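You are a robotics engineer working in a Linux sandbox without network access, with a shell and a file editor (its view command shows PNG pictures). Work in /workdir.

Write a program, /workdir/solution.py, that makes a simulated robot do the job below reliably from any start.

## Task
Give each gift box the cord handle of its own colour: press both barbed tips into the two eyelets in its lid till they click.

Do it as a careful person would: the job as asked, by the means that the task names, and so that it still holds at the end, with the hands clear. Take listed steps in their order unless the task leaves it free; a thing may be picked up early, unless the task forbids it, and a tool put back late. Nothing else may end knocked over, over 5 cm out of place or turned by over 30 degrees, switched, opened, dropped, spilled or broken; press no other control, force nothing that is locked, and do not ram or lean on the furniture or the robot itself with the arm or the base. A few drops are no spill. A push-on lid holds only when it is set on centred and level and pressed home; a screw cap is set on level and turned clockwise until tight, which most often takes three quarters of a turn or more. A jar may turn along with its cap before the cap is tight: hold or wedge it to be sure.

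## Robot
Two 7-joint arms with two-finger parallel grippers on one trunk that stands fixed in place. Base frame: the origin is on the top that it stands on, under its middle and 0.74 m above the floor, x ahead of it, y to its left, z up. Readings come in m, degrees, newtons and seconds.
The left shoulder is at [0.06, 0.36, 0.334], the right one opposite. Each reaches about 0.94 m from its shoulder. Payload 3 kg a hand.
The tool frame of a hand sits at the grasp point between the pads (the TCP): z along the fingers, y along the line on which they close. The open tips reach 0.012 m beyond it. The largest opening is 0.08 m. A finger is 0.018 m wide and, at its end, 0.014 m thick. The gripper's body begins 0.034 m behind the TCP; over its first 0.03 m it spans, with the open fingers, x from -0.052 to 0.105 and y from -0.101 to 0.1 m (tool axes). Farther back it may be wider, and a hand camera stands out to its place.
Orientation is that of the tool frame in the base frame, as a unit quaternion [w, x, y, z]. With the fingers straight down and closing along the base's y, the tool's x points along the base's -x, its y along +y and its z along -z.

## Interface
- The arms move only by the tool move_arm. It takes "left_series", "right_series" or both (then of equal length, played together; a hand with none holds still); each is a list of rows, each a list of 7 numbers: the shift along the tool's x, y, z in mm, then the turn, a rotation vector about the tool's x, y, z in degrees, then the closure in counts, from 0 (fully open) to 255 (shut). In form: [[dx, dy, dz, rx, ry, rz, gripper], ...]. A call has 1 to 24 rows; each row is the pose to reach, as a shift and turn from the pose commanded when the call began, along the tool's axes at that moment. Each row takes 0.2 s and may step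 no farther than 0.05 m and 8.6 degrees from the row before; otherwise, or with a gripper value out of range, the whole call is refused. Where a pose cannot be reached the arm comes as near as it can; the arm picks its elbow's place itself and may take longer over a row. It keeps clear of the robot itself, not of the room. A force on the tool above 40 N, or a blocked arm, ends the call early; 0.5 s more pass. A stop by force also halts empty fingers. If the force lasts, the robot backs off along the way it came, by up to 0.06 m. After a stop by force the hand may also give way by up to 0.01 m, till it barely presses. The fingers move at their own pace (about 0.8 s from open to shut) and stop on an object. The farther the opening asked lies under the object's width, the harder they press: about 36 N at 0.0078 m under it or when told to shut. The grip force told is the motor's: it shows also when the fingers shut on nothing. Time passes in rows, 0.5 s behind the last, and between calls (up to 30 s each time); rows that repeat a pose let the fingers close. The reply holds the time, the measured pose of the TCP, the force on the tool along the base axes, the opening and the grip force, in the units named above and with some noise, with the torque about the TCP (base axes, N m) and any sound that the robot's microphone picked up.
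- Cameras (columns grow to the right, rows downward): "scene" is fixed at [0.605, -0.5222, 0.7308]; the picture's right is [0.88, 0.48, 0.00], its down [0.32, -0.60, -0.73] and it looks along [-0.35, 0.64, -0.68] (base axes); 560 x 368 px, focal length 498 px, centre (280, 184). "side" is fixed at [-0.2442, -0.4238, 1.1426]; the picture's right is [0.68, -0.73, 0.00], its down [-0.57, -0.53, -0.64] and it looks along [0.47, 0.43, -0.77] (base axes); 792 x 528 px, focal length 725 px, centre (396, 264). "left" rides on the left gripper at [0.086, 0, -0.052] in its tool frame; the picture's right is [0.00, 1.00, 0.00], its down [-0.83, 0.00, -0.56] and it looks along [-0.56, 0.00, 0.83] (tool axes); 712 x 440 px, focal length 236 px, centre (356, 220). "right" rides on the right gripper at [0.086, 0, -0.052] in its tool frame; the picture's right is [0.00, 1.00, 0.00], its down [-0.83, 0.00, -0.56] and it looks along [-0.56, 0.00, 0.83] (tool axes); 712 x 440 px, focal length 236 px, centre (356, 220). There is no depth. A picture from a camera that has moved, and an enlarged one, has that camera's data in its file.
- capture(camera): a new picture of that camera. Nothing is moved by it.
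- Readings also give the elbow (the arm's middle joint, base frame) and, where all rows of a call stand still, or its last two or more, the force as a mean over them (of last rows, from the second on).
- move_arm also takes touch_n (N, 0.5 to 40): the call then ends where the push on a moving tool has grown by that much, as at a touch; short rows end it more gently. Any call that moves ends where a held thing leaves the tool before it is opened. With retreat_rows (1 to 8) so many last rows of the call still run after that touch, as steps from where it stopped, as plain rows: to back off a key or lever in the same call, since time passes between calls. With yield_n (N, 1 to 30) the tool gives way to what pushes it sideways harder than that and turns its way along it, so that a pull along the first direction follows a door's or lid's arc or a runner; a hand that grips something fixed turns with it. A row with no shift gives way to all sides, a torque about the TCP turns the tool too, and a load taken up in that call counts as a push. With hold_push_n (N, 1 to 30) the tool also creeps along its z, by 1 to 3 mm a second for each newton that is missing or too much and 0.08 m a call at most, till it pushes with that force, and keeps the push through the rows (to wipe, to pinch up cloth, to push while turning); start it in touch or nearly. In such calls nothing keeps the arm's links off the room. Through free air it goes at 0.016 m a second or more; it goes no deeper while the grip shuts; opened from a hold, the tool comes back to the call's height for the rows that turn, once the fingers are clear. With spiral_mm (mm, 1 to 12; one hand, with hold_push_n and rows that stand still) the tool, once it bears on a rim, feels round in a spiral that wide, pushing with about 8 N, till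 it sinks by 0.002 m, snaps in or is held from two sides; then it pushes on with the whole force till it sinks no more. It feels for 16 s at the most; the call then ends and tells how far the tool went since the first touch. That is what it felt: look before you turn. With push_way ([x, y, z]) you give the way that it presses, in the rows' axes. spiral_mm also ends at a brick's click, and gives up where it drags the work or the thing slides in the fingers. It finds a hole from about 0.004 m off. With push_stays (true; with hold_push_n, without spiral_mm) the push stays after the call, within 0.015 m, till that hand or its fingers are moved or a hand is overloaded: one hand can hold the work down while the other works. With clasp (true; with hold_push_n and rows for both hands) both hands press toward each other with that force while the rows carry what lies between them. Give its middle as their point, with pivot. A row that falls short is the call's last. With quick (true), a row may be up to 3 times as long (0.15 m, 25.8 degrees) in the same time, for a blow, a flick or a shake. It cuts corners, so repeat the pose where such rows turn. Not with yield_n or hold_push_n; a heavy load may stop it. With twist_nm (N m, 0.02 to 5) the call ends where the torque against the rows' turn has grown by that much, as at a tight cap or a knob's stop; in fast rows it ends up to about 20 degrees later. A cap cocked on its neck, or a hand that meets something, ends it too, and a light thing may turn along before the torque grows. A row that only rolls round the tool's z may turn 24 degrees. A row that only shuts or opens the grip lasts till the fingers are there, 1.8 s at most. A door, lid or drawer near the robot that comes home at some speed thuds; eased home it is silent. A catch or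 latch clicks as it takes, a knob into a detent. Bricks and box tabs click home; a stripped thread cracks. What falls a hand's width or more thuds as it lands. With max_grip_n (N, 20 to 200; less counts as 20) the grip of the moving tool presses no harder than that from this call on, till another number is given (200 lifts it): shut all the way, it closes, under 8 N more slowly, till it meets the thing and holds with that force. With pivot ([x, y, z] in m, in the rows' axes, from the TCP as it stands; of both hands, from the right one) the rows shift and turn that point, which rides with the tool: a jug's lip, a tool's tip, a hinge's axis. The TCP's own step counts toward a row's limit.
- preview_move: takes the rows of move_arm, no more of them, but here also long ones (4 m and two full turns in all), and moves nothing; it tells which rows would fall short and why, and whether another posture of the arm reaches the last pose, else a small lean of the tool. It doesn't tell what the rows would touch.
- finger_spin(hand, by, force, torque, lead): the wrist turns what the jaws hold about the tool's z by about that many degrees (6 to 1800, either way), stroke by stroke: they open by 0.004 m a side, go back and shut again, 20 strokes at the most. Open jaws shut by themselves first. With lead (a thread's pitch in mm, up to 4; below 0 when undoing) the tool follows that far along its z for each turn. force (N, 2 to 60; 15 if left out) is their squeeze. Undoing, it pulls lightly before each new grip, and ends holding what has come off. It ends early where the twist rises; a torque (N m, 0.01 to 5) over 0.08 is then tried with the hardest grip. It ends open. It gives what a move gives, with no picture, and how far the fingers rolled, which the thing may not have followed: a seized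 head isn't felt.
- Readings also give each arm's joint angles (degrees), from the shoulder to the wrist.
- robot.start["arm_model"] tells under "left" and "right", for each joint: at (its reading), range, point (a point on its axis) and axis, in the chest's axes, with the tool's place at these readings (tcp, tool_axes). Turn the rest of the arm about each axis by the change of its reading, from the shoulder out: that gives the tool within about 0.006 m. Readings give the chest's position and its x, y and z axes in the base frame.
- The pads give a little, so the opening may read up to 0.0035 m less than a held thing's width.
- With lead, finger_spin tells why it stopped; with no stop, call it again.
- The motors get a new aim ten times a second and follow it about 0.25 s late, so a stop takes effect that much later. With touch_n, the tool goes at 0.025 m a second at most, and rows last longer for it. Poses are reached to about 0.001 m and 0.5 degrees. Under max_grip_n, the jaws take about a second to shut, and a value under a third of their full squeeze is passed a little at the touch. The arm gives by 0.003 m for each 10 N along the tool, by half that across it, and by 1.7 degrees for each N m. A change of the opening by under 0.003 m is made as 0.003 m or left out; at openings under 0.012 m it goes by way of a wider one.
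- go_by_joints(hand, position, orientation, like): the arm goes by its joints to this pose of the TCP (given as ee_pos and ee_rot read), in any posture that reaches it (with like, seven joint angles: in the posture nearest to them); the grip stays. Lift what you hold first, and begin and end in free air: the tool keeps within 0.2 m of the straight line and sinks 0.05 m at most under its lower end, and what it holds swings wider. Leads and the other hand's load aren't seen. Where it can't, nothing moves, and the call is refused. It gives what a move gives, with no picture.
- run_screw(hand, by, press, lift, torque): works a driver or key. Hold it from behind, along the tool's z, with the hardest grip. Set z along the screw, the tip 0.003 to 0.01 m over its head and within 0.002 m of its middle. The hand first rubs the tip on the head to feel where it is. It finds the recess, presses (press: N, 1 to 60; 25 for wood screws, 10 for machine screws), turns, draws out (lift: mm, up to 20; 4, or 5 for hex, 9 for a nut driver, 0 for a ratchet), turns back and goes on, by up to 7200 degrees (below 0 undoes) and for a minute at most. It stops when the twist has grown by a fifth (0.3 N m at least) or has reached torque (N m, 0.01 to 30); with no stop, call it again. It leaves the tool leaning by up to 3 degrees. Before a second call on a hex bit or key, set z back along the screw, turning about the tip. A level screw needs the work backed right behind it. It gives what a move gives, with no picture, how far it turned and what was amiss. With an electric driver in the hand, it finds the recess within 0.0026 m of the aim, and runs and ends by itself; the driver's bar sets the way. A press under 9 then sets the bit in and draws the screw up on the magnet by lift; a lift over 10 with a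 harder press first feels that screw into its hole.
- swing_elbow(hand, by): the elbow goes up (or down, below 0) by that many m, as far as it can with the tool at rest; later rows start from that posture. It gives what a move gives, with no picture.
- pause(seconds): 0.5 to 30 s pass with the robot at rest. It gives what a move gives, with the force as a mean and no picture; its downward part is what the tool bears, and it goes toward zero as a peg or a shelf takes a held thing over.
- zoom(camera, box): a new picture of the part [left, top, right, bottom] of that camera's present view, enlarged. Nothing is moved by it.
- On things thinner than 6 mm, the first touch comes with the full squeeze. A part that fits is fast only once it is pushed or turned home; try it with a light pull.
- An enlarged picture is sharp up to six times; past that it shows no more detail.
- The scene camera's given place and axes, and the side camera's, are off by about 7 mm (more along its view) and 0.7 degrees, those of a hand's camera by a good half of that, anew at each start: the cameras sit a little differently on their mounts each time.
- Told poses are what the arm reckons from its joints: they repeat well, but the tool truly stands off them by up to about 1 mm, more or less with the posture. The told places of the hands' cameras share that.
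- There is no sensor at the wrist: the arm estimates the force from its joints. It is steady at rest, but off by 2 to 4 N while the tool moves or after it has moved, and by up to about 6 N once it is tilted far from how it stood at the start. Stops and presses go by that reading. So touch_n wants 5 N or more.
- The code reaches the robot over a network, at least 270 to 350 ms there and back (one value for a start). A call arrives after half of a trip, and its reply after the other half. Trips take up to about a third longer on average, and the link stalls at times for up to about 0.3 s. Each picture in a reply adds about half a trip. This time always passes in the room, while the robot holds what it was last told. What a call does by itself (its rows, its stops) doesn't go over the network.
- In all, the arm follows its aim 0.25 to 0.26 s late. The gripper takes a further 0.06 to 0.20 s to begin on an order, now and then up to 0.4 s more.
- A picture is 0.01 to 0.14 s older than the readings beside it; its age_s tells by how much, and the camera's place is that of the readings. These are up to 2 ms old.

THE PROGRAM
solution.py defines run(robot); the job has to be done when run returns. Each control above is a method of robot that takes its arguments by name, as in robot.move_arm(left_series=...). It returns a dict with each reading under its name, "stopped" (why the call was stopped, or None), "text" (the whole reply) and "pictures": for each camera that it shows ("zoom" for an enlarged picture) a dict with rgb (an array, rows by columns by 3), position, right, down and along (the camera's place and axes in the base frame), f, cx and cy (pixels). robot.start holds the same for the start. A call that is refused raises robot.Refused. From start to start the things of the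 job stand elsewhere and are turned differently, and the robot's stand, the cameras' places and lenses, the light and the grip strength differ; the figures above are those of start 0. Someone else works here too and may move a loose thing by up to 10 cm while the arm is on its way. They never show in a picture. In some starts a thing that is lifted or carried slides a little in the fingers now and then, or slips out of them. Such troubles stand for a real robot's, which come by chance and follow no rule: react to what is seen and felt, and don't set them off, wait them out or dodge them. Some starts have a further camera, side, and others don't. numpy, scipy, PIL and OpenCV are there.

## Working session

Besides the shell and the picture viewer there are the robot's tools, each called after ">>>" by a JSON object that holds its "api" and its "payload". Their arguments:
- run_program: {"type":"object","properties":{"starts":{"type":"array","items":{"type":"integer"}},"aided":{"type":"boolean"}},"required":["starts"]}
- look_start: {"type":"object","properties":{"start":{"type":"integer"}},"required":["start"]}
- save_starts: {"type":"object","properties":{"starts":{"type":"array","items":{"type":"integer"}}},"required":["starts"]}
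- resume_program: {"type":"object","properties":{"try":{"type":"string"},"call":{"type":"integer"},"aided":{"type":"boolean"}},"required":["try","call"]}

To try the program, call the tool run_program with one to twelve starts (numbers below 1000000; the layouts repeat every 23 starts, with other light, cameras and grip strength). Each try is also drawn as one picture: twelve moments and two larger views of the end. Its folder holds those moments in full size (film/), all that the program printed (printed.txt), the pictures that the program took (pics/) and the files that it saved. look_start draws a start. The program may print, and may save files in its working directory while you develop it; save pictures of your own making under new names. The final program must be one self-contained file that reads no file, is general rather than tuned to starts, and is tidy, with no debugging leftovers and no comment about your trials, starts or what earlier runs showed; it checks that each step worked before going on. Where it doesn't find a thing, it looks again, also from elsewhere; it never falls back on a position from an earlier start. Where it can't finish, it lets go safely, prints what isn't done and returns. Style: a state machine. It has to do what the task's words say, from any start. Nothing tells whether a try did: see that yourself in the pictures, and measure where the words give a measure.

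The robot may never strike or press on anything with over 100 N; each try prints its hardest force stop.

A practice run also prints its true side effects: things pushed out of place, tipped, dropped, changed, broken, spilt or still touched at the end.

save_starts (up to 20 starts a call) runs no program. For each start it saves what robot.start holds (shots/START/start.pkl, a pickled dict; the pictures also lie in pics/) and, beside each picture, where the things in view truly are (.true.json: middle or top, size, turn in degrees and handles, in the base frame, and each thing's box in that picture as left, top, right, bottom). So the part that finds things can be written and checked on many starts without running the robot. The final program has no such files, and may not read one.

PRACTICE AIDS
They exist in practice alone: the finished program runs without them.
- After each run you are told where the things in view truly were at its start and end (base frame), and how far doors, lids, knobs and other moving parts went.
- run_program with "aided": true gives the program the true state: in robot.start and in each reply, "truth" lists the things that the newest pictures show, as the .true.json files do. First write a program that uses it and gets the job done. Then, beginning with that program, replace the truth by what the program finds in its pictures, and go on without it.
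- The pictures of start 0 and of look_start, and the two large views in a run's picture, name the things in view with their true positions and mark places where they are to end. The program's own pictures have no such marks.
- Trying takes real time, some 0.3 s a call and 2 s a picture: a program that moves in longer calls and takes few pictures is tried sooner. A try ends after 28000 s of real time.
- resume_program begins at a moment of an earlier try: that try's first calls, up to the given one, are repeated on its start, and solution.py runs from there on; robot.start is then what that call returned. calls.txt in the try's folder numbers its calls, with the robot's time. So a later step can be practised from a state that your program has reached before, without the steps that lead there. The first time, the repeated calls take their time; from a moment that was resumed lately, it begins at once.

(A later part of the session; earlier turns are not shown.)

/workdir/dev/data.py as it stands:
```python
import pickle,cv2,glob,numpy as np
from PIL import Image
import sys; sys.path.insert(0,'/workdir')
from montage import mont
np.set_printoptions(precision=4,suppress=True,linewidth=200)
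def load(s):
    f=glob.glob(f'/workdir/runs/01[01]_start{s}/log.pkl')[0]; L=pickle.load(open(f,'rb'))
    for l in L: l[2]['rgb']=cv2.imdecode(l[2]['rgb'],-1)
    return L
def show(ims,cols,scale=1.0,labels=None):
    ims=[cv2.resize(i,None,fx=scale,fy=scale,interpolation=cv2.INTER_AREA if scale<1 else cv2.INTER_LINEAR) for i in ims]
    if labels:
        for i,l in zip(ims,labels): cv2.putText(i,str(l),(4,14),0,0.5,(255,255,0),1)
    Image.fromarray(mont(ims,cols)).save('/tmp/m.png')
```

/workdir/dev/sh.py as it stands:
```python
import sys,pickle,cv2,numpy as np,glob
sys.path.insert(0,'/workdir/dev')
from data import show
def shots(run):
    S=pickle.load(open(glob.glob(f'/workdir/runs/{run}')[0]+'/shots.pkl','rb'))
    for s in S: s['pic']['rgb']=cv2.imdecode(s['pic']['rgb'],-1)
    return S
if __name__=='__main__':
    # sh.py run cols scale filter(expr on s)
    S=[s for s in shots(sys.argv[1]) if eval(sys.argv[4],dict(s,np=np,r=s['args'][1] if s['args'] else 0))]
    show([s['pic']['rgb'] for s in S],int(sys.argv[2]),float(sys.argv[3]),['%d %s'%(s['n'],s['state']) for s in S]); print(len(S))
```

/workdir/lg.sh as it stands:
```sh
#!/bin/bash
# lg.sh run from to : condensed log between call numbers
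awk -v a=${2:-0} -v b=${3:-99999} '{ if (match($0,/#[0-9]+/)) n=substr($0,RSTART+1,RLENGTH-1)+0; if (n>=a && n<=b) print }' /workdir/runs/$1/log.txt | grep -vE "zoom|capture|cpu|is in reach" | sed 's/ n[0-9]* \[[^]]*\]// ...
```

```bash
cd /workdir; ./lg.sh 038_start14 0 108 150 | grep -v "move_arm\|go_by" | head -70; ./lg.sh 038_start14 58 72 150 | grep move_arm
```

```text
start @0.0 #0
find_boxes @7.7 #4
 boxes -79 [0.3771 0.269 ] 87.4 [0 0] m0; -21 [0.4052 0.0835] 75.3 [0 0] m0; 130 [ 0.3464 -0.1155] 97.6 [0 0] m0
calibrate @10.0 #6
 mounts [-3.7453 3.5414 -0.619 6.0882 -1.8916 12.3015] [ 1.1323 -3.8057 -2.3288 -9.5881 16.3533 -1.6676]
survey @42.3 #27
 boxes -79 [0.3807 0.2643] 86.8 [0 0] m0; -21 [0.407 0.077] 74.7 [0 0] m0; 130 [ 0.3461 -0.1226] 97.0 [0 0] m0
 tips -79 [ 0.271 -0.036 0.006] -26 s1.24 c0; -79 [0.296 0.019 0.006] -25 s1.24 c0; -21 [ 0.241 -0.098 0.006] -35 s1.17 c0; -21 [ 0.205 -0.147 0.006] 
choose @45.5 #29
 plan right hue 130 cost 2.7 first [ 0.237 0.169 0.34 201.862 -43. ] last [ 0.237 0.169 0.016 201.862 -43. ] about 
approach @69.0 #30
 tip [0.2542 0.1759 0.0063] -> along 1.8 side 2.1 turn -0 s1.28
 tip [0.2552 0.1785 0.0063] -> along 0.2 side -0.1 turn -0 s1.30
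grasp @80.8 #39
 hold [15.335 0. 28.9585] 42.9 -> [15.6904 0.2687 29.3925] 42.9 y0.8
carry @83.7 #42
 hold [15.6904 0.2687 29.3925] 42.9 -> [15.2344 0.3127 28.8423] 42.9 y0.9
 plan right hue 130 cost 2.7 first [ 0.337 -0.374 0.32 130. 12.146] last [ 0.386 -0.2 0.145 130. 47.146] about 0
locate_eyelet @97.1 #49
 hold [15.2344 0.3127 28.8423] 42.9 -> [14.8742 0.1908 28.4015] 42.9 y0.4
 boxes -79 [0.3807 0.2643] 86.8 [0 0] m0; -21 [0.407 0.077] 74.7 [0 0] m0; 130 [ 0.3461 -0.1192] 96.9 [0 0] m0
 eyelet [ 0.3505 -0.1549 0.0605] felt 0.0605
line_up @109.5 #58
 hold [14.8742 0.1908 28.4015] 42.9 -> [15.09 0.2664 28.6686] 42.9 y0.4
 boxes -79 [0.3807 0.2643] 86.8 [0 0] m0; -21 [0.407 0.077] 74.7 [0 0] m0; 130 [ 0.3461 -0.1192] 96.9 [0 0] m0
 eyelet [ 0.3503 -0.1551 0.0605] felt 0.0605
aim @109.5 #60
 hold [15.09 0.2664 28.6686] 42.9 -> [14.6956 -0.0034 28.1838] 42.9 y0.1
press @112.2 #62
 eyelet [ 0.3503 -0.1551 0.0605] felt 0.0605
let_go @123.1 #70
survey @128.6 #73
 boxes -79 [0.381 0.2659] 86.6 [0 0] m0; -21 [0.4067 0.0793] 74.6 [0 0] m0; 130 [ 0.3453 -0.1194] 96.9 [1 0] m0
 tips -79 [ 0.27 -0.033 0.006] -25 s1.24 c0; -79 [0.296 0.022 0.006] -24 s1.23 c0; -21 [ 0.239 -0.095 0.006] -36 s1.17 c0; -21 [ 0.204 -0.143 0.006] -
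choose @134.2 #75
 plan left hue 130 cost 0.5 first [ 0.355 -0.241 0.14 99.633 14. ] last [ 0.355 -0.241 0.016 99.633 14. ] about 
approach @151.3 #76
 tip [ 0.358 -0.2598 0.0063] -> along 1.5 side -0.4 turn -1 s1.22
 tip [ 0.3574 -0.2614 0.0063] -> along 2.7 side 1.0 turn 5 s1.05
grasp @165.4 #86
 hold [32.9364 -0. 1.4007] -14.1 -> [31.5233 -0.8679 -0.3078] -14.1 y-2.0
carry @168.1 #89
 hold [31.5233 -0.8679 -0.3078] -14.1 -> [31.6997 -0.8835 -0.081 ] -14.1 y-0.4
 plan left hue 130 cost 0.5 first [ 0.355 -0.241 0.14 99.633 14. ] last [ 0.355 -0.241 0.016 99.633 14. ] about 
lay_down @172.4 #93
 plan left hue 130 cost 2.5 first [ 0.344 -0.299 0.12 465. 14.132] last [ 0.345 -0.298 0.14 465. -36. ] about 
regrip @186.3 #97
 tip [ 0.3497 -0.3164 0.0063] -> along -4.8 side 0.6 turn -1 s1.25
grasp @192.5 #101
 hold [18.4466 0. 27.226 ] 36.0 -> [22.4743 0.0565 24.8416] 36.0 y0.9
carry @195.2 #104
 hold [22.4743 0.0565 24.8416] 36.0 -> [22.1542 0.1223 24.4647] 36.0 y0.5
 #58 109.5 move_arm r -> [ 0.3572 -0.1631 0.1181] F [ 1.2 -1.7 0.7] w 0.0116 q [ -16. 8. 32. 151. 48. 56. -153.]
 #61 112.2 move_arm r -> [ 0.3576 -0.1634 0.0961] F [ 1.4 -0.5 0.3] w 0.0116 q [ -15. 12. 31. 150. 48. 53. -154.]
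 #63 114.3 move_arm r -> [ 0.3577 -0.1633 0.0904] F [ 0. 0.2 -0.4] w 0.0116 q [ -15. 14. 31. 150. 48. 52. -154.]
 #64 115.5 move_arm r -> [ 0.3576 -0.1634 0.0887] F [-0.6 -0.4 2.2] w 0.0116 q [ -15. 14. 31. 150. 48. 51. -155.]
 #65 116.8 move_arm r -> [ 0.3578 -0.1636 0.0878] F [-1.3 -0.6 4.3] w 0.0116 q [ -15. 14. 31. 150. 48. 51. -155.]
 #66 118.0 move_arm r -> [ 0.3576 -0.1633 0.0852] F [-0.1 1.3 4.6] w 0.0116 q [ -15. 15. 31. 150. 48. 51. -155.]
 #67 119.3 move_arm r -> [ 0.3578 -0.1634 0.0843] F [-0.8 -1.9 9.5] w 0.0116 q [ -15. 15. 31. 149. 47. 51. -155.]
 #68 120.5 move_arm r -> [ 0.3579 -0.1635 0.0801] F [ 0. -1.3 8.6] w 0.0116 q [ -15. 16. 31. 149. 47. 50. -155.] <heard: snap>
 #69 121.8 move_arm r -> [ 0.3577 -0.1634 0.0786] F [-2.4 -2. 13.6] w 0.0116 q [ -15. 16. 31. 149. 47. 50. -155.]
 #70 123.1 move_arm r -> [ 0.3576 -0.1634 0.0787] F [-1.3 -2.2 6.5] w 0.0116 q [ -15. 16. 31. 149. 47. 50. -155.]
 #71 125.3 move_arm r -> [ 0.3576 -0.1634 0.0786] F [-1.5 0. 1.8] w 0.0275 q [ -15. 16. 31. 149. 47. 50. -155.]
 #72 127.4 move_arm r -> [ 0.3855 -0.1962 0.1437] F [-1.8 0.6 -0.8] w 0.0275 q [ -18. 6. 28. 147. 42. 63. -152.]
```

```bash
cd /workdir; python dev/sh.py 038_start14 4 0.55 "state in ('calibrate','find_boxes')"
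```

```text
11
```

View /tmp/m.png

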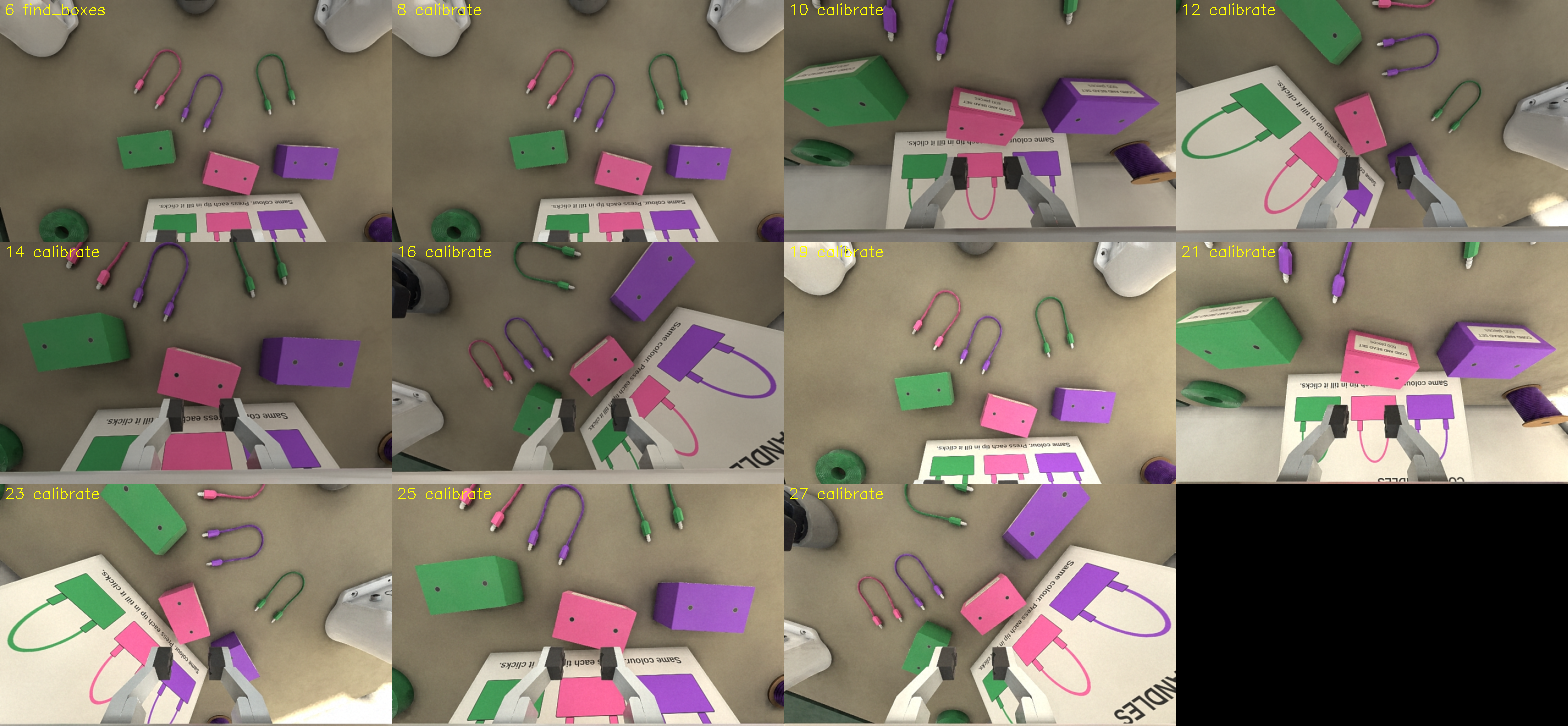

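```bash
cd /workdir && ls && ls dev && ls -d runs/* 2>/dev/null | tail -5; wc -l src/*.py; cat build.sh
```

```text
build.sh
dev
lg.sh
montage.py
mp.py
pics
runs
shots
solution.py
src
start0
align.py
align2.py
bk.py
cal.py
cal1.py
collect.py
data.py
dbg.py
e1.py
e2.py
e3.py
e4.py
e5.py
e6.py
e7.py
e8.py
e9.py
ed.py
elbow.py
elbow2.py
feas.py
feas2.py
fh.py
fh2.py
fh3.py
g1.py
hang.py
inhand.py
kin.py
kinc.py
land.py
lib0.py
mk.py
mkres.py
mounts.pkl
odd.py
outl.py
pm.py
pole.py
press.py
press2.py
rp.py
sh.py
slides.py
t1.py
t10.py
t11.py
t12.py
t2.py
t3.py
t3b.py
t4.py
t5.py
t6.py
t7.py
t8.py
t9.py
w1.py
w2.py
w3.py
w4.py
x1.py
x10.py
x11.py
x12.py
x13.py
x14.py
x15.py
x16.py
x17.py
x2.py
x3.py
x4.py
x5.py
x6.py
x7.py
x8.py
x9.py
runs/037_start21
runs/037_start22
runs/038_start14
runs/038_start15
runs/038_start18
  193 src/a_head.py
  375 src/b_view.py
  201 src/c_arm.py
  519 src/d_world.py
  524 src/e_job.py
 1812 total
#!/bin/bash
cd /workdir; cat src/a_head.py src/b_view.py src/c_arm.py src/d_world.py src/e_job.py > solution.py
if [ "$1" != final ]; then cat dev/dbg.py >> solution.py; fi
if [ -f "$1" ]; then cat $1 >> solution.py; fi
python -m py_compile solution.py && rm -rf __pycache__ && wc -l solution.py
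```

```bash
cd /workdir && cat src/a_head.py src/b_view.py
```

```text
"""Give each gift box the cord handle of its own colour.

A tip is taken off the table with leaning fingers, turned barb-down and pressed
into an eyelet till it clicks. While the first tip is carried to its box, the
second is laid out on the table where a hand can take it next.

Lengths are in m and angles in degrees. A hand pose is (x, y, z, heading, tilt).
"""
from dataclasses import dataclass, field, replace
from itertools import product, takewhile

import cv2
import numpy as np
from scipy.ndimage import gaussian_filter1d, map_coordinates
from scipy.optimize import least_squares, minimize
from scipy.spatial.transform import Rotation

# The things.
USUAL_BOXES = 3
BOX_HALF = np.array([0.060, 0.0375, 0.030])
LID_Z = 0.0605
LID_AREA = 4 * BOX_HALF[0] * BOX_HALF[1]
EYELET_GAP = 0.072
EYELET_RADIUS = 0.0035
SLEEVE_LENGTH = 0.024
SLEEVE_RADIUS = 0.0063
BARB_LENGTH = 0.012
TIP_LENGTH = SLEEVE_LENGTH + BARB_LENGTH
CORD_LENGTH = 0.21
# A tip's outline: how far behind the nose, and how far from the axis.
TIP_PROFILE = np.array([(0, 0), (0, 1.55), (4, 2.9), (4, 2.2), (8, 2.9), (8, 2.2), (12, 2.9),
                        (12, 5.15), (13, 6.0), (31.1, 6.0), (36.15, 3.05), (36.15, 0)]) / 1000

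# The robot.
POLE = ((0.0, 0.0, 0.1), (-0.17, 0.0, 0.8), 0.03)
LINK_RADIUS = 0.065
CAMERA_AT = np.array([0.086, 0.0, -0.052])
CAMERA_AXES = np.array([[0.0, 1.0, 0.0], [-0.827, 0.0, -0.562], [-0.562, 0.0, 0.827]]).T
SIDE_GIVE = 0.0001  # m per N
PARK_JOINTS = np.array([0.0, -40.0, 0.0, 100.0, 0.0, 120.0, 0.0])

# The method.
GRIP_BACK = 0.019
HEEL_BACK = 0.088
OPENING = 0.028
CAGE = 0.018
CARRY_Z = 0.34
LAY_OUT = 0.165
TRAIL = 0.18
HANG_AHEAD = 0.02
HOVER = 0.028
AIM_HEIGHT = 0.005
BARB_UP = 22.0
SLANTS = (43.0, 50.0, 36.0)
# Fingers that close askew on a lying tip turn it into line: the angles, with what they cost.
SKEWS = {0.0: 0.0, -13.0: 1.0, 13.0: 1.0, -25.0: 4.0, 25.0: 4.0}
# How far from its cord's way a tethered tip may be laid; turned farther, it may get the cord between the pads.
LAY_TURNS = (0, 15, -15, 30, -30, 60, -60, 100, -100)
DOUBLING_TURNS = (125, -125, 140, -140)
PRESS_HEADINGS = np.arange(-150.0, 151.0, 10.0)
# The second tip lands and is drawn into line by its taut cord: how far out from the eyelet the hand is,
# how high, how much more upright, and how much of its swing is left.
LAY_OUT_PATH = ((0.195, 0.32, 35, 1.0), (0.195, 0.24, 30, 1.0), (0.12, 0.228, 22, 0.7),
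                (0.06, 0.195, 12, 0.4), (0.01, 0.145, 5, 0.1))
# Camera places for a view of the table; distance, heading and tilt for views of the eyelets.
VIEWPOINTS = ((0.30, 0.0, 0.50), (0.24, 0.2, 0.40), (0.24, -0.2, 0.40), (0.42, 0.15, 0.42), (0.42, -0.15, 0.42))
CALIBRATION_VIEWS = ((0.2, 0.0, 15.0), (0.27, 55.0, -15.0), (0.2, 0.0, -25.0), (0.27, -55.0, -15.0))
# Where to feel for an eyelet, try after try: ahead of and to the left of where it was seen.
SEARCH = 0.0024 * np.array([(0, 0), (-1, 0), (1, 0), (-2, 0), (2, 0),
                            (-0.5, 0.8), (0.5, -0.8), (0.5, 0.8), (-0.5, -0.8)])
DETOUR_COST = 3.0
HAND_OVER_COST = 5.0
SWEEP_COST = 9.0
PATIENCE = 24
MOST_FAULTS = 5

UP = np.array([0.0, 0.0, 1.0])
SIDE = np.array([0.0, 1.0, 0.0])
LEVEL = np.array([1.0, 1.0, 0.0])


# ---------------------------------------------------------------- geometry

def heading(angle):
    """Level unit vector(s) at this angle from the base's x."""
    a = np.radians(angle)
    return np.stack([np.cos(a), np.sin(a), np.zeros_like(a)], -1)


RING = heading(np.arange(0.0, 360.0, 30.0))


def bearing(vector):
    return float(np.degrees(np.arctan2(vector[1], vector[0])))


def length(vector):
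    return np.sqrt(np.einsum("...i,...i", vector, vector))


def unit(vector):
    return vector / length(vector)[..., None]


def wrap(angle):
    return (angle + 180.0) % 360.0 - 180.0


def lean(angle, tilt):
    """Tool axes with the fingers leaning from straight down toward a heading, the camera behind them."""
    ahead, side = heading(angle), heading(np.add(angle, 90.0))
    t = np.radians(tilt)[..., None]
    x = -np.cos(t) * ahead - np.sin(t) * UP
    z = np.sin(t) * ahead - np.cos(t) * UP
    return np.stack([x, np.broadcast_to(side, x.shape), z], -1)


def frames(poses):
    poses = np.asarray(poses, float)
    return poses[..., :3], lean(poses[..., 3], poses[..., 4])


def pose_with(tool_point, place, angle, tilt):
    """The pose that brings a point of the tool frame to a place."""
    return np.r_[place - lean(angle, tilt) @ tool_point, angle, tilt]


def raised(pose, by):
    return pose + np.r_[0.0, 0.0, by, 0.0, 0.0]


def at_height(pose, z):
    return raised(pose, z - pose[2])


def backed_off(pose):
    """The pose drawn back along the fingers and a little up."""
    return pose + np.r_[0.025 * UP - 0.06 * lean(*pose[3:])[:, 2], 0.0, 0.0]


def finger_drop(tilt):
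    """How far the fingers' lowest edge is under the TCP."""
    return heading(abs(tilt)) @ (0.012, 0.009, 0.0)


def looking_at(target, distance, angle, tilt):
    """The pose that has the target in the middle of the hand camera's picture."""
    return pose_with(CAMERA_AT + distance * CAMERA_AXES[:, 2], target, angle, tilt)


def spin_of(turns):
    """The rotation vectors of rotation matrices, in radians."""
    sine = (turns[..., [2, 0, 1], [1, 2, 0]] - turns[..., [1, 2, 0], [2, 0, 1]]) / 2
    size = length(sine) + 1e-12
    return sine * (np.arctan2(size, (np.einsum("...ii", turns) - 1) / 2) / size)[..., None]


def block_distance(points, centre, angle, half):
    x, y, z = np.moveaxis(points - centre, -1, 0)
    cos, sin = np.cos(np.radians(angle)), np.sin(np.radians(angle))
    out = np.abs([cos * x + sin * y, cos * y - sin * x, z]) - np.reshape(half, (3,) + (1,) * x.ndim)
    return np.sqrt((np.maximum(out, 0.0) ** 2).sum(0)) + np.minimum(out.max(0), 0.0)


def rod_distance(points, start, end, radius):
    offset, way = points - np.asarray(start, float), np.subtract(end, start)
    along, size = offset @ way, way @ way + 1e-12
    share = np.clip(along / size, 0.0, 1.0)
    return np.sqrt(np.abs(np.einsum("...i,...i", offset, offset) + share * (share * size - 2 * along))) - radius


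def block_skin(low, high, spacing=21.0):
    """Points all over a block's faces, as spheres of no radius."""
    ticks = [np.linspace(a, b, int(np.ceil((b - a) / spacing)) + 1) for a, b in zip(low, high)]
    grid = np.array(list(product(*ticks)))
    skin = grid[((grid == low) | (grid == high)).any(1)]
    return np.c_[skin, np.zeros(len(skin))]


def hand_spheres():
    """The hand, its camera and the wrist as (x, y, z, radius) in the tool frame; the fingers are apart."""
    body = [block_skin((-17, -102, -60), (17, 102, -34)), block_skin((-28, -102, -110), (28, 102, -70)),
            block_skin((-52, -17, -83), (-30, 17, -45)), block_skin((75, -14, -84), (110, 14, -49)),
            [(x, 0, -105 + 0.4 * x, 8) for x in (40, 55, 70)],
            [(0, 0, z, 48) for z in (-130, -165, -200, -235)],
            [(0, y, -145, 25) for y in (-70, 70)]]
    gap = OPENING * 500
    fingers = [(x, side * (gap + y), z, 0) for x in (-9, 9) for side in (-1, 1)
               for y, z in ((0, 12), (14, 12), (14, -6), (26, -24))]
    return np.vstack(body) / 1000, np.array(fingers) / 1000


HAND_BODY, HAND_FINGERS = hand_spheres()


# ---------------------------------------------------------------- pictures

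class View:
    """A picture with its camera; the mount is the camera's shift and turn from its told place."""

    def __init__(self, picture, mount):
        self.picture = picture
        self.rgb = picture["rgb"]
        self.focal, self.middle = picture["f"], np.array([picture["cx"], picture["cy"]])
        told = np.array([picture["right"], picture["down"], picture["along"]]).T
        self.origin = picture["position"] + told @ mount[:3]
        self.axes = told @ Rotation.from_rotvec(mount[3:]).as_matrix()

    def pixels(self, points):
        """Array coordinates (column, row) of points."""
        seen = (points - self.origin) @ self.axes
        return self.middle - 0.5 + self.focal * seen[..., :2] / np.maximum(seen[..., 2:], 1e-3)

    def rays(self, pixels):
        flat = (pixels + 0.5 - self.middle) / self.focal
        return unit(np.concatenate([flat, np.ones_like(flat[..., :1])], -1) @ self.axes.T)

    def on_level(self, pixels, z):
        rays = self.rays(np.asarray(pixels, float))
        return self.origin + rays * ((z - self.origin[2]) / np.minimum(rays[..., 2:], -1e-3))

    def shows(self, points):
        """Whether all these points are in the picture and are seen well from above."""
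        pixels, steep = self.pixels(points), unit(self.origin - points)[..., 2] > 0.4
        return bool(steep.all() and (pixels > 0).all() and (pixels < self.rgb.shape[1::-1]).all())

    def sample(self, points):
        """The colours seen at a grid of points; black where the picture doesn't reach."""
        where = self.pixels(points).astype(np.float32)
        return cv2.remap(self.rgb, where[..., 0], where[..., 1], cv2.INTER_LINEAR)


class Flat:
    """What a view shows of a level square, redrawn as seen from straight above."""

    def __init__(self, view, middle, reach, step):
        ticks = np.arange(-reach, reach + step / 2, step)
        self.step = step
        self.points = middle + np.stack([*np.meshgrid(ticks, ticks, indexing="ij"), np.zeros((len(ticks),) * 2)], -1)
        self.rgb = view.sample(self.points).astype(np.float32)

    def cells(self, points):
        return (points - self.points[0, 0])[..., :2] / self.step

    def at(self, layer, points):
        return map_coordinates(layer, np.moveaxis(self.cells(points), -1, 0), order=1)

    def disc(self, radius):
        size = int(radius / self.step)
        return (np.hypot(*np.mgrid[-size:size + 1, -size:size + 1]) <= radius / self.step).astype(np.uint8)

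    def blur(self, layer, sigma):
        return cv2.GaussianBlur(layer.astype(np.float32), (0, 0), sigma / self.step)

    def outline(self, points):
        """The cells inside the convex hull of points."""
        hull = cv2.convexHull(np.round(16 * self.cells(points)[:, ::-1]).clip(-1e6, 1e6).astype(np.int32))
        return cv2.fillConvexPoly(np.zeros(self.rgb.shape[:2], np.uint8), hull, 1, shift=4) > 0

    def joins(self, mask, one, other):
        """Whether two points lie on the same piece of a mask."""
        pieces = cv2.connectedComponents(mask.astype(np.uint8))[1]
        rows, columns = self.cells(np.array([one, other])).astype(int).clip(0, len(pieces) - 1).T
        return len(set(pieces[rows, columns])) == 1

    def blobs(self, mask, radius):
        """The mask's parts that are thick enough to hold a disc."""
        count, labels = cv2.connectedComponents(cv2.morphologyEx(mask.astype(np.uint8), cv2.MORPH_OPEN,
                                                                 self.disc(radius)))
        return [labels == label for label in range(1, count)]


def colour_plane(rgb):
    """Each colour as a complex number: its angle is the hue and its size the saturation."""
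    rgb = rgb.astype(np.float32)
    return rgb @ np.exp(2j * np.pi / 3 * np.arange(3)).astype(np.complex64) / (rgb.max(-1) + 10)


def tint(rgb, hue):
    """How much each colour is of this hue, from 0 to 1."""
    colour = colour_plane(rgb) * np.complex64(np.exp(-1j * np.radians(hue)))
    return np.clip((colour.real - 1.1 * np.abs(colour.imag)) / 0.4, 0.0, 1.0)


def vivid_hues(view):
    """The hues of the strongly coloured things in a view."""
    colour = colour_plane(cv2.blur(view.rgb, (3, 3)))
    counts = np.histogram(np.angle(colour[np.abs(colour) > 0.4], deg=True), 360, (-180, 180))[0]
    counts = gaussian_filter1d(counts.astype(float), 5.0, mode="wrap")
    tallest = np.max([np.roll(counts, shift) for shift in range(-25, 26)], 0)
    return np.flatnonzero((counts == tallest) & (counts > 0.03 * counts.max())) - 179.5


def polish(score, start, steps):
    """The nearby arguments that give the highest score, and that score."""
    simplex = np.vstack([np.zeros(len(steps)), np.eye(len(steps))])
    best = minimize(lambda change: -score(start + change * steps), simplex[0], method="Nelder-Mead",
                    options={"initial_simplex": simplex, "xatol": 0.03, "fatol": 1e-3})
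    return start + best.x * steps, -best.fun


def find_eyelet(view, near, reach):
    """The middle of the pale or dark dot on a lid within reach of a place, or None."""
    flat = Flat(view, near, reach + 0.009, 0.0004)
    chroma = flat.blur(flat.rgb.max(-1) - flat.rgb.min(-1), 0.0005)
    lid = np.median(chroma)
    if lid < 15:
        return None
    lack = np.clip(1 - chroma / lid, 0.0, 1.0)
    dot = flat.disc(0.8 * EYELET_RADIUS)
    inside = cv2.filter2D(lack, -1, dot / dot.sum())
    within = np.linalg.norm(flat.points - near, axis=-1) < reach
    places = flat.points[within]
    contrast = inside[within] - np.sort(flat.at(lack, places[:, None] + 0.007 * RING), 1)[:, -2]
    if contrast.max() < 0.2:
        return None
    middle = places[contrast.argmax()]
    level = 0.4 * flat.at(inside, middle[None])[0]
    for _ in range(3):
        weight = np.clip(lack - level, 0.0, level) * (np.linalg.norm(flat.points - middle, axis=-1) < 0.0058)
        middle = np.average(flat.points.reshape(-1, 3), 0, weight.ravel() + 1e-9)
    return middle


def find_box(view, hue, farthest):
    """The box of this hue by its outline, no farther ahead than given, or None."""
    flat = Flat(view, np.array([0.35, 0.0, LID_Z]), 0.52, 0.004)
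    found = []
    for blob in flat.blobs(tint(flat.rgb, hue) > 0.5, 0.016):
        if not 0.6 < blob.sum() * flat.step ** 2 / LID_AREA < 3.5:
            continue
        middle = flat.points[blob].mean(0)
        if middle[0] > farthest or not view.shows(middle):
            continue
        near = Flat(view, middle, 0.13, 0.0015)
        parts = near.blobs(tint(near.rgb, hue) > 0.5, 0.004)
        if not parts:
            continue
        shape = max(parts, key=np.sum)

        def match(values):
            corners = Box(hue, np.r_[values[:2], LID_Z], values[2]).corners()
            lid, whole = near.outline(corners[1::2]), near.outline(view.on_level(view.pixels(corners), LID_Z))
            return ((shape & lid).sum() - (shape & ~whole).sum()) * near.step ** 2 / LID_AREA

        first = max((np.r_[middle[:2], angle] for angle in range(0, 180, 15)), key=match)
        found.append(polish(match, first, np.array([0.008, 0.008, 8.0])))
    values, score = max(found, key=lambda fit: fit[1], default=(np.zeros(3), 0.0))
    box = Box(hue, np.r_[values[:2], LID_Z], values[2])
    return box if score > 0.87 and view.shows(box.corners()[1::2]) else None


def settle_on_eyelets(view, box, reach=0.008):
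    """Move a box onto those of its empty eyelets that the view shows, and tell how many they are."""
    seen = {which: find_eyelet(view, box.eyelet(which), reach) for which in (0, 1) if not box.seated[which]}
    seen = {which: place for which, place in seen.items() if place is not None}
    if len(seen) == 2:
        if abs(np.linalg.norm(seen[1] - seen[0]) - EYELET_GAP) > 0.004:
            return 0
        box.angle = bearing(seen[1] - seen[0])
    if seen:
        box.middle = box.middle + np.mean([place - box.eyelet(which) for which, place in seen.items()], 0)
    return len(seen)


def patch(along, across):
    return np.array(list(product(along, across))) / 1000


SLEEVE_SPOTS = patch(np.arange(-18.5, 0, 3.4), (-4.5, -1.5, 1.5, 4.5))
BESIDE_SPOTS = patch(np.arange(-17.0, 0, 3.0), (-8.5, 8.5))
AHEAD_SPOTS = patch((1.5, 4.0), (-4.5, -1.5, 1.5, 4.5))
BARB_SPOTS = patch((3.0, 5.0, 7.0, 9.0), (-1.0, 1.0))
BESIDE_BARB_SPOTS = patch((4.0, 8.0), (-7.0, 7.0))
CORD_SPOTS = patch((-25.0, -28.0), (0.0,))


class Traces:
    """What a view shows of one box's handle in a square of the table."""

    def __init__(self, view, box, boxes, middle, reach, step):
        self.box, self.boxes = box, boxes
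        self.flat = flat = Flat(view, np.r_[middle[:2], SLEEVE_RADIUS], reach, step)
        self.colour = colour = tint(flat.rgb, box.hue)
        glare = flat.rgb.max(-1) > 210
        colour[glare] = cv2.morphologyEx(colour, cv2.MORPH_CLOSE, flat.disc(0.005))[glare]
        for other in boxes:
            hidden = flat.outline(view.on_level(view.pixels(other.corners()), SLEEVE_RADIUS))
            colour[cv2.dilate(hidden.astype(np.uint8), flat.disc(0.003)) > 0] = 0.0
        for blob in flat.blobs(colour > 0.5, 0.012):
            colour[cv2.dilate(blob.astype(np.uint8), flat.disc(0.006)) > 0] = 0.0
        self.soft, self.light = flat.blur(colour, 0.0007), flat.blur(np.log(flat.rgb.min(-1) + 10), 0.0007)

    @property
    def places(self):
        """The places that the handle covers."""
        return self.flat.points[self.colour > 0.35]

    def marks(self, values):
        """For sleeves' fronts and headings: the colour on, beside and ahead of each, the barb and the cord."""
        axes = np.stack([heading(values[..., 2]), heading(values[..., 2] + 90.0)], -2)

        def mean(layer, spots):
            return self.flat.at(layer, values[..., None, :] * LEVEL + spots @ axes).mean(-1)

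        barb = np.clip(mean(self.light, BARB_SPOTS) - mean(self.light, BESIDE_BARB_SPOTS), -0.3, 0.6)
        return np.stack([mean(self.soft, SLEEVE_SPOTS), mean(self.soft, BESIDE_SPOTS), mean(self.soft, AHEAD_SPOTS),
                         barb, mean(self.soft, CORD_SPOTS)], -1)

    def match(self, values):
        return self.marks(values) @ (1.0, -0.6, -0.45, 0.4, 0.1)

    def tip_near(self, values):
        values, score = polish(self.match, values, np.array([0.002, 0.002, 8.0]))
        return Tip(self.box, np.r_[values[:2], SLEEVE_RADIUS], wrap(values[2]), score)

    def tips(self):
        """The tips that lie flat, the clearest first."""
        flat, found, tips = self.flat, [], []
        for blob in flat.blobs(self.colour > 0.5, 0.004):
            places = flat.points[blob][:, :2]
            order = places[np.argsort(places @ np.linalg.eigh(np.cov(places.T))[1][:, 1])]
            for part in np.array_split(order, int(np.clip(len(order) * flat.step ** 2 / 0.00016, 1, 6))):
                guesses = np.vstack([np.c_[part + 0.011 * heading(angle)[:2], np.full(len(part), angle)]
                                     for angle in range(0, 360, 15)])
                found.append(self.tip_near(guesses[self.match(guesses).argmax()]))
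        for tip in sorted(found, key=lambda tip: -tip.score):
            sleeve, _, _, barb, _ = self.marks(np.r_[tip.front[:2], tip.angle])
            if tip.score > 0.72 and sleeve > 0.58 and barb > 0.1 and all(map(tip.is_apart_from, tips)):
                tips.append(tip)
        if len(tips) > 1:
            any_colour = np.max([tint(flat.rgb, other.hue) for other in self.boxes], 0)
            ends = tips[0].middle, tips[1].middle
            covered = flat.joins(any_colour > 0.15, *ends) and not flat.joins(self.colour > 0.15, *ends)
            tips[0].covered = tips[1].covered = covered
        return tips


def fit_mount(views, eyelets):
    """The camera's shift and turn that make these views agree on the eyelets, or None if they show too few."""
    sightings = []
    for view in views:
        seen = {k: find_eyelet(view, eyelet, 0.018) for k, eyelet in enumerate(eyelets)}
        seen = {k: view.pixels(place) for k, place in seen.items() if place is not None}
        if seen:
            sightings.append((view.picture, list(seen), np.array(list(seen.values()))))
    if len(sightings) < 4:
        return None

    def misses(values):
        mount, places = values[:6], values[6:].reshape(-1, 2)
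        parts = [(View(picture, mount).on_level(pixels, LID_Z)[:, :2] - places[which]).ravel() / 0.0003
                 for picture, which, pixels in sightings]
        return np.concatenate(parts + [mount / np.repeat([0.004, 0.008], 3), (places - eyelets[:, :2]).ravel() / 0.02])

    values = np.r_[np.zeros(6), eyelets[:, :2].ravel()]
    for scale in (10.0, 1.0):
        fit = least_squares(misses, values, loss="cauchy", f_scale=scale, x_scale=0.001)
        values = fit.x
    return values[:6] if np.median(np.abs(fit.fun)) < 2.0 else None


def tip_edges():
    """Points on the edges of an eight-sided tip that points along x, from its nose.

    Each row has the place, the edge's direction, the normals of the faces that meet
    there, and whether the edge is on the round barb and so shows only as an outline.
    """
    def corner(ring, angle):
        back, radius = TIP_PROFILE[ring]
        return np.r_[-back, radius / np.cos(np.pi / 8) * heading(angle)[:2]]

    def normal(ring, angle):
        back, wider = TIP_PROFILE[ring + 1] - TIP_PROFILE[ring]
        return np.r_[wider, back * heading(angle)[:2]]

    edges = []
    for ring, angle in product(range(1, len(TIP_PROFILE) - 1), np.arange(0.0, 360.0, 45.0)):
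        start, face = corner(ring, angle + 22.5), normal(ring, angle)
        edges.append((start, corner(ring, angle - 22.5), face, normal(ring - 1, angle), False))
        if TIP_PROFILE[ring + 1, 0] > TIP_PROFILE[ring, 0]:
            edges.append((start, corner(ring + 1, angle + 22.5), face, normal(ring, angle + 45.0),
                          TIP_PROFILE[ring, 0] < BARB_LENGTH))
    rows = []
    for start, end, *rest in edges:
        count = int(np.linalg.norm(end - start) / 0.0016) + 1
        rows += [np.hstack([start + (end - start) * (k + 0.5) / count, unit(end - start), *rest]) for k in range(count)]
    return np.array(rows)


TIP_EDGES = tip_edges()


class Edges:
    """Which way a view's edges run, with faint and strong ones made alike."""

    def __init__(self, view, blur):
        smooth = cv2.GaussianBlur(np.sqrt(view.rgb.astype(np.float32) + 4), (0, 0), blur)
        down, right = np.gradient(smooth, axis=(0, 1))
        twice = ((right + 1j * down) ** 2).sum(-1)
        size = np.sqrt(np.abs(twice)).astype(np.float32)
        twice /= (size + 1e-6) * (cv2.dilate(size, np.ones((2 * int(2 * blur) + 1,) * 2, np.uint8)) + 0.08 / blur)
        self.view, self.layer = view, np.dstack([twice.real, twice.imag]).astype(np.float32)

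    def match(self, noses, axes):
        """How well a tip with each of these noses and axes fits the edges, from 0 to 1."""
        place, way, one, other = np.split(TIP_EDGES[:, :12], 4, axis=1)
        eye = (self.view.origin - noses)[:, None] @ axes - place
        one, other = (eye * one).sum(-1) > 0, (eye * other).sum(-1) > 0
        seen = np.where(TIP_EDGES[:, 12] > 0, one ^ other, one | other)
        pixels, further = (self.view.pixels(noses[:, None] + points @ axes.transpose(0, 2, 1))
                           for points in (place, place + 1e-4 * way))
        angle = 2 * np.arctan2(*np.moveaxis(further - pixels, -1, 0)[::-1])
        found = cv2.remap(self.layer, pixels.astype(np.float32), None, cv2.INTER_LINEAR)
        across = -found[..., 0] * np.cos(angle) - found[..., 1] * np.sin(angle)
        return (seen * np.maximum(across, 0.0)).sum(1) / seen.sum(1)


def fit_tip(view, tips_at, ticks):
    """The values at which a tip fits a view best, and how well; the search starts from a grid of ticks.

    tips_at gives the noses and the axes for rows of values.
    """
    steps = np.array([row[1] - row[0] for row in ticks])
    moves = np.array([move for move in product((-1, 0, 1), repeat=len(ticks)) if np.abs(move).sum() <= 2])
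    values = np.array(list(product(*ticks)), float)
    edges = Edges(view, 3.0)
    scores = np.concatenate([edges.match(*tips_at(part)) for part in np.array_split(values, len(values) // 400 + 1)])
    for blur, share, rounds, kept in ((3.0, 0.45, 3, 12), (1.8, 0.22, 4, 6), (1.2, 0.09, 6, 3)):
        edges, values = Edges(view, blur), values[np.argsort(-scores)[:kept]]
        for _ in range(rounds):
            near = values[:, None] + share * steps * moves
            scores = edges.match(*tips_at(near.reshape(-1, len(ticks)))).reshape(near.shape[:2])
            values, scores = near[np.arange(len(near)), scores.argmax(1)], scores.max(1)
    return values[scores.argmax()], scores.max()


def rolled(along, side, roll):
    """Axes of tips with these directions, rolled about them."""
    cos, sin = np.moveaxis(heading(roll)[..., :2, None], -2, 0)
    third = np.cross(along, side)
    return np.stack([along, cos * side + sin * third, cos * third - sin * side], -1)


def fit_hold(view, place, turn, hold):
    """How the tip sits in the fingers by the hand's own view, or None if it isn't seen there.

    Its distance and slant are the least sure, so they are changed only where that fits clearly better.
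    """
    ray = unit(hold.middle - CAMERA_AT)
    shifts = np.array([np.cross(ray, SIDE), SIDE, ray]) / 1000

    def tips_at(values):
        roll, across, side, yaw, farther, slant = np.pad(values, ((0, 0), (0, 6 - values.shape[1]))).T
        along = unit(heading(hold.slant + slant)[:, [0, 2, 1]] + np.radians(yaw)[:, None] * SIDE)
        noses = hold.middle + np.c_[across, side, farther] @ shifts + TIP_LENGTH / 2 * along
        return place + noses @ turn.T, turn @ rolled(along, unit(SIDE - along * along[:, 1:2]), roll)

    ticks = [(0, 22.5), np.arange(-10, 10.1, 0.625), np.arange(-2.25, 2.3, 0.75), (-4, 0, 4)]
    values, score = fit_tip(view, tips_at, ticks)
    if score < 0.52:
        others, other_score = fit_tip(view, tips_at, ticks + [(-6, 0, 6), np.arange(-24, 25, 12)])
        if other_score > max(score + 0.07, 0.41):
            values, score = others, other_score
    if score < (0.31 if abs(values[1]) < 3.0 else 0.37):
        return None
    nose, axes = (part[0] for part in tips_at(values[None]))
    return Hold((nose - place) @ turn, bearing((axes[:, 0] @ turn)[::2]), values[3])
```

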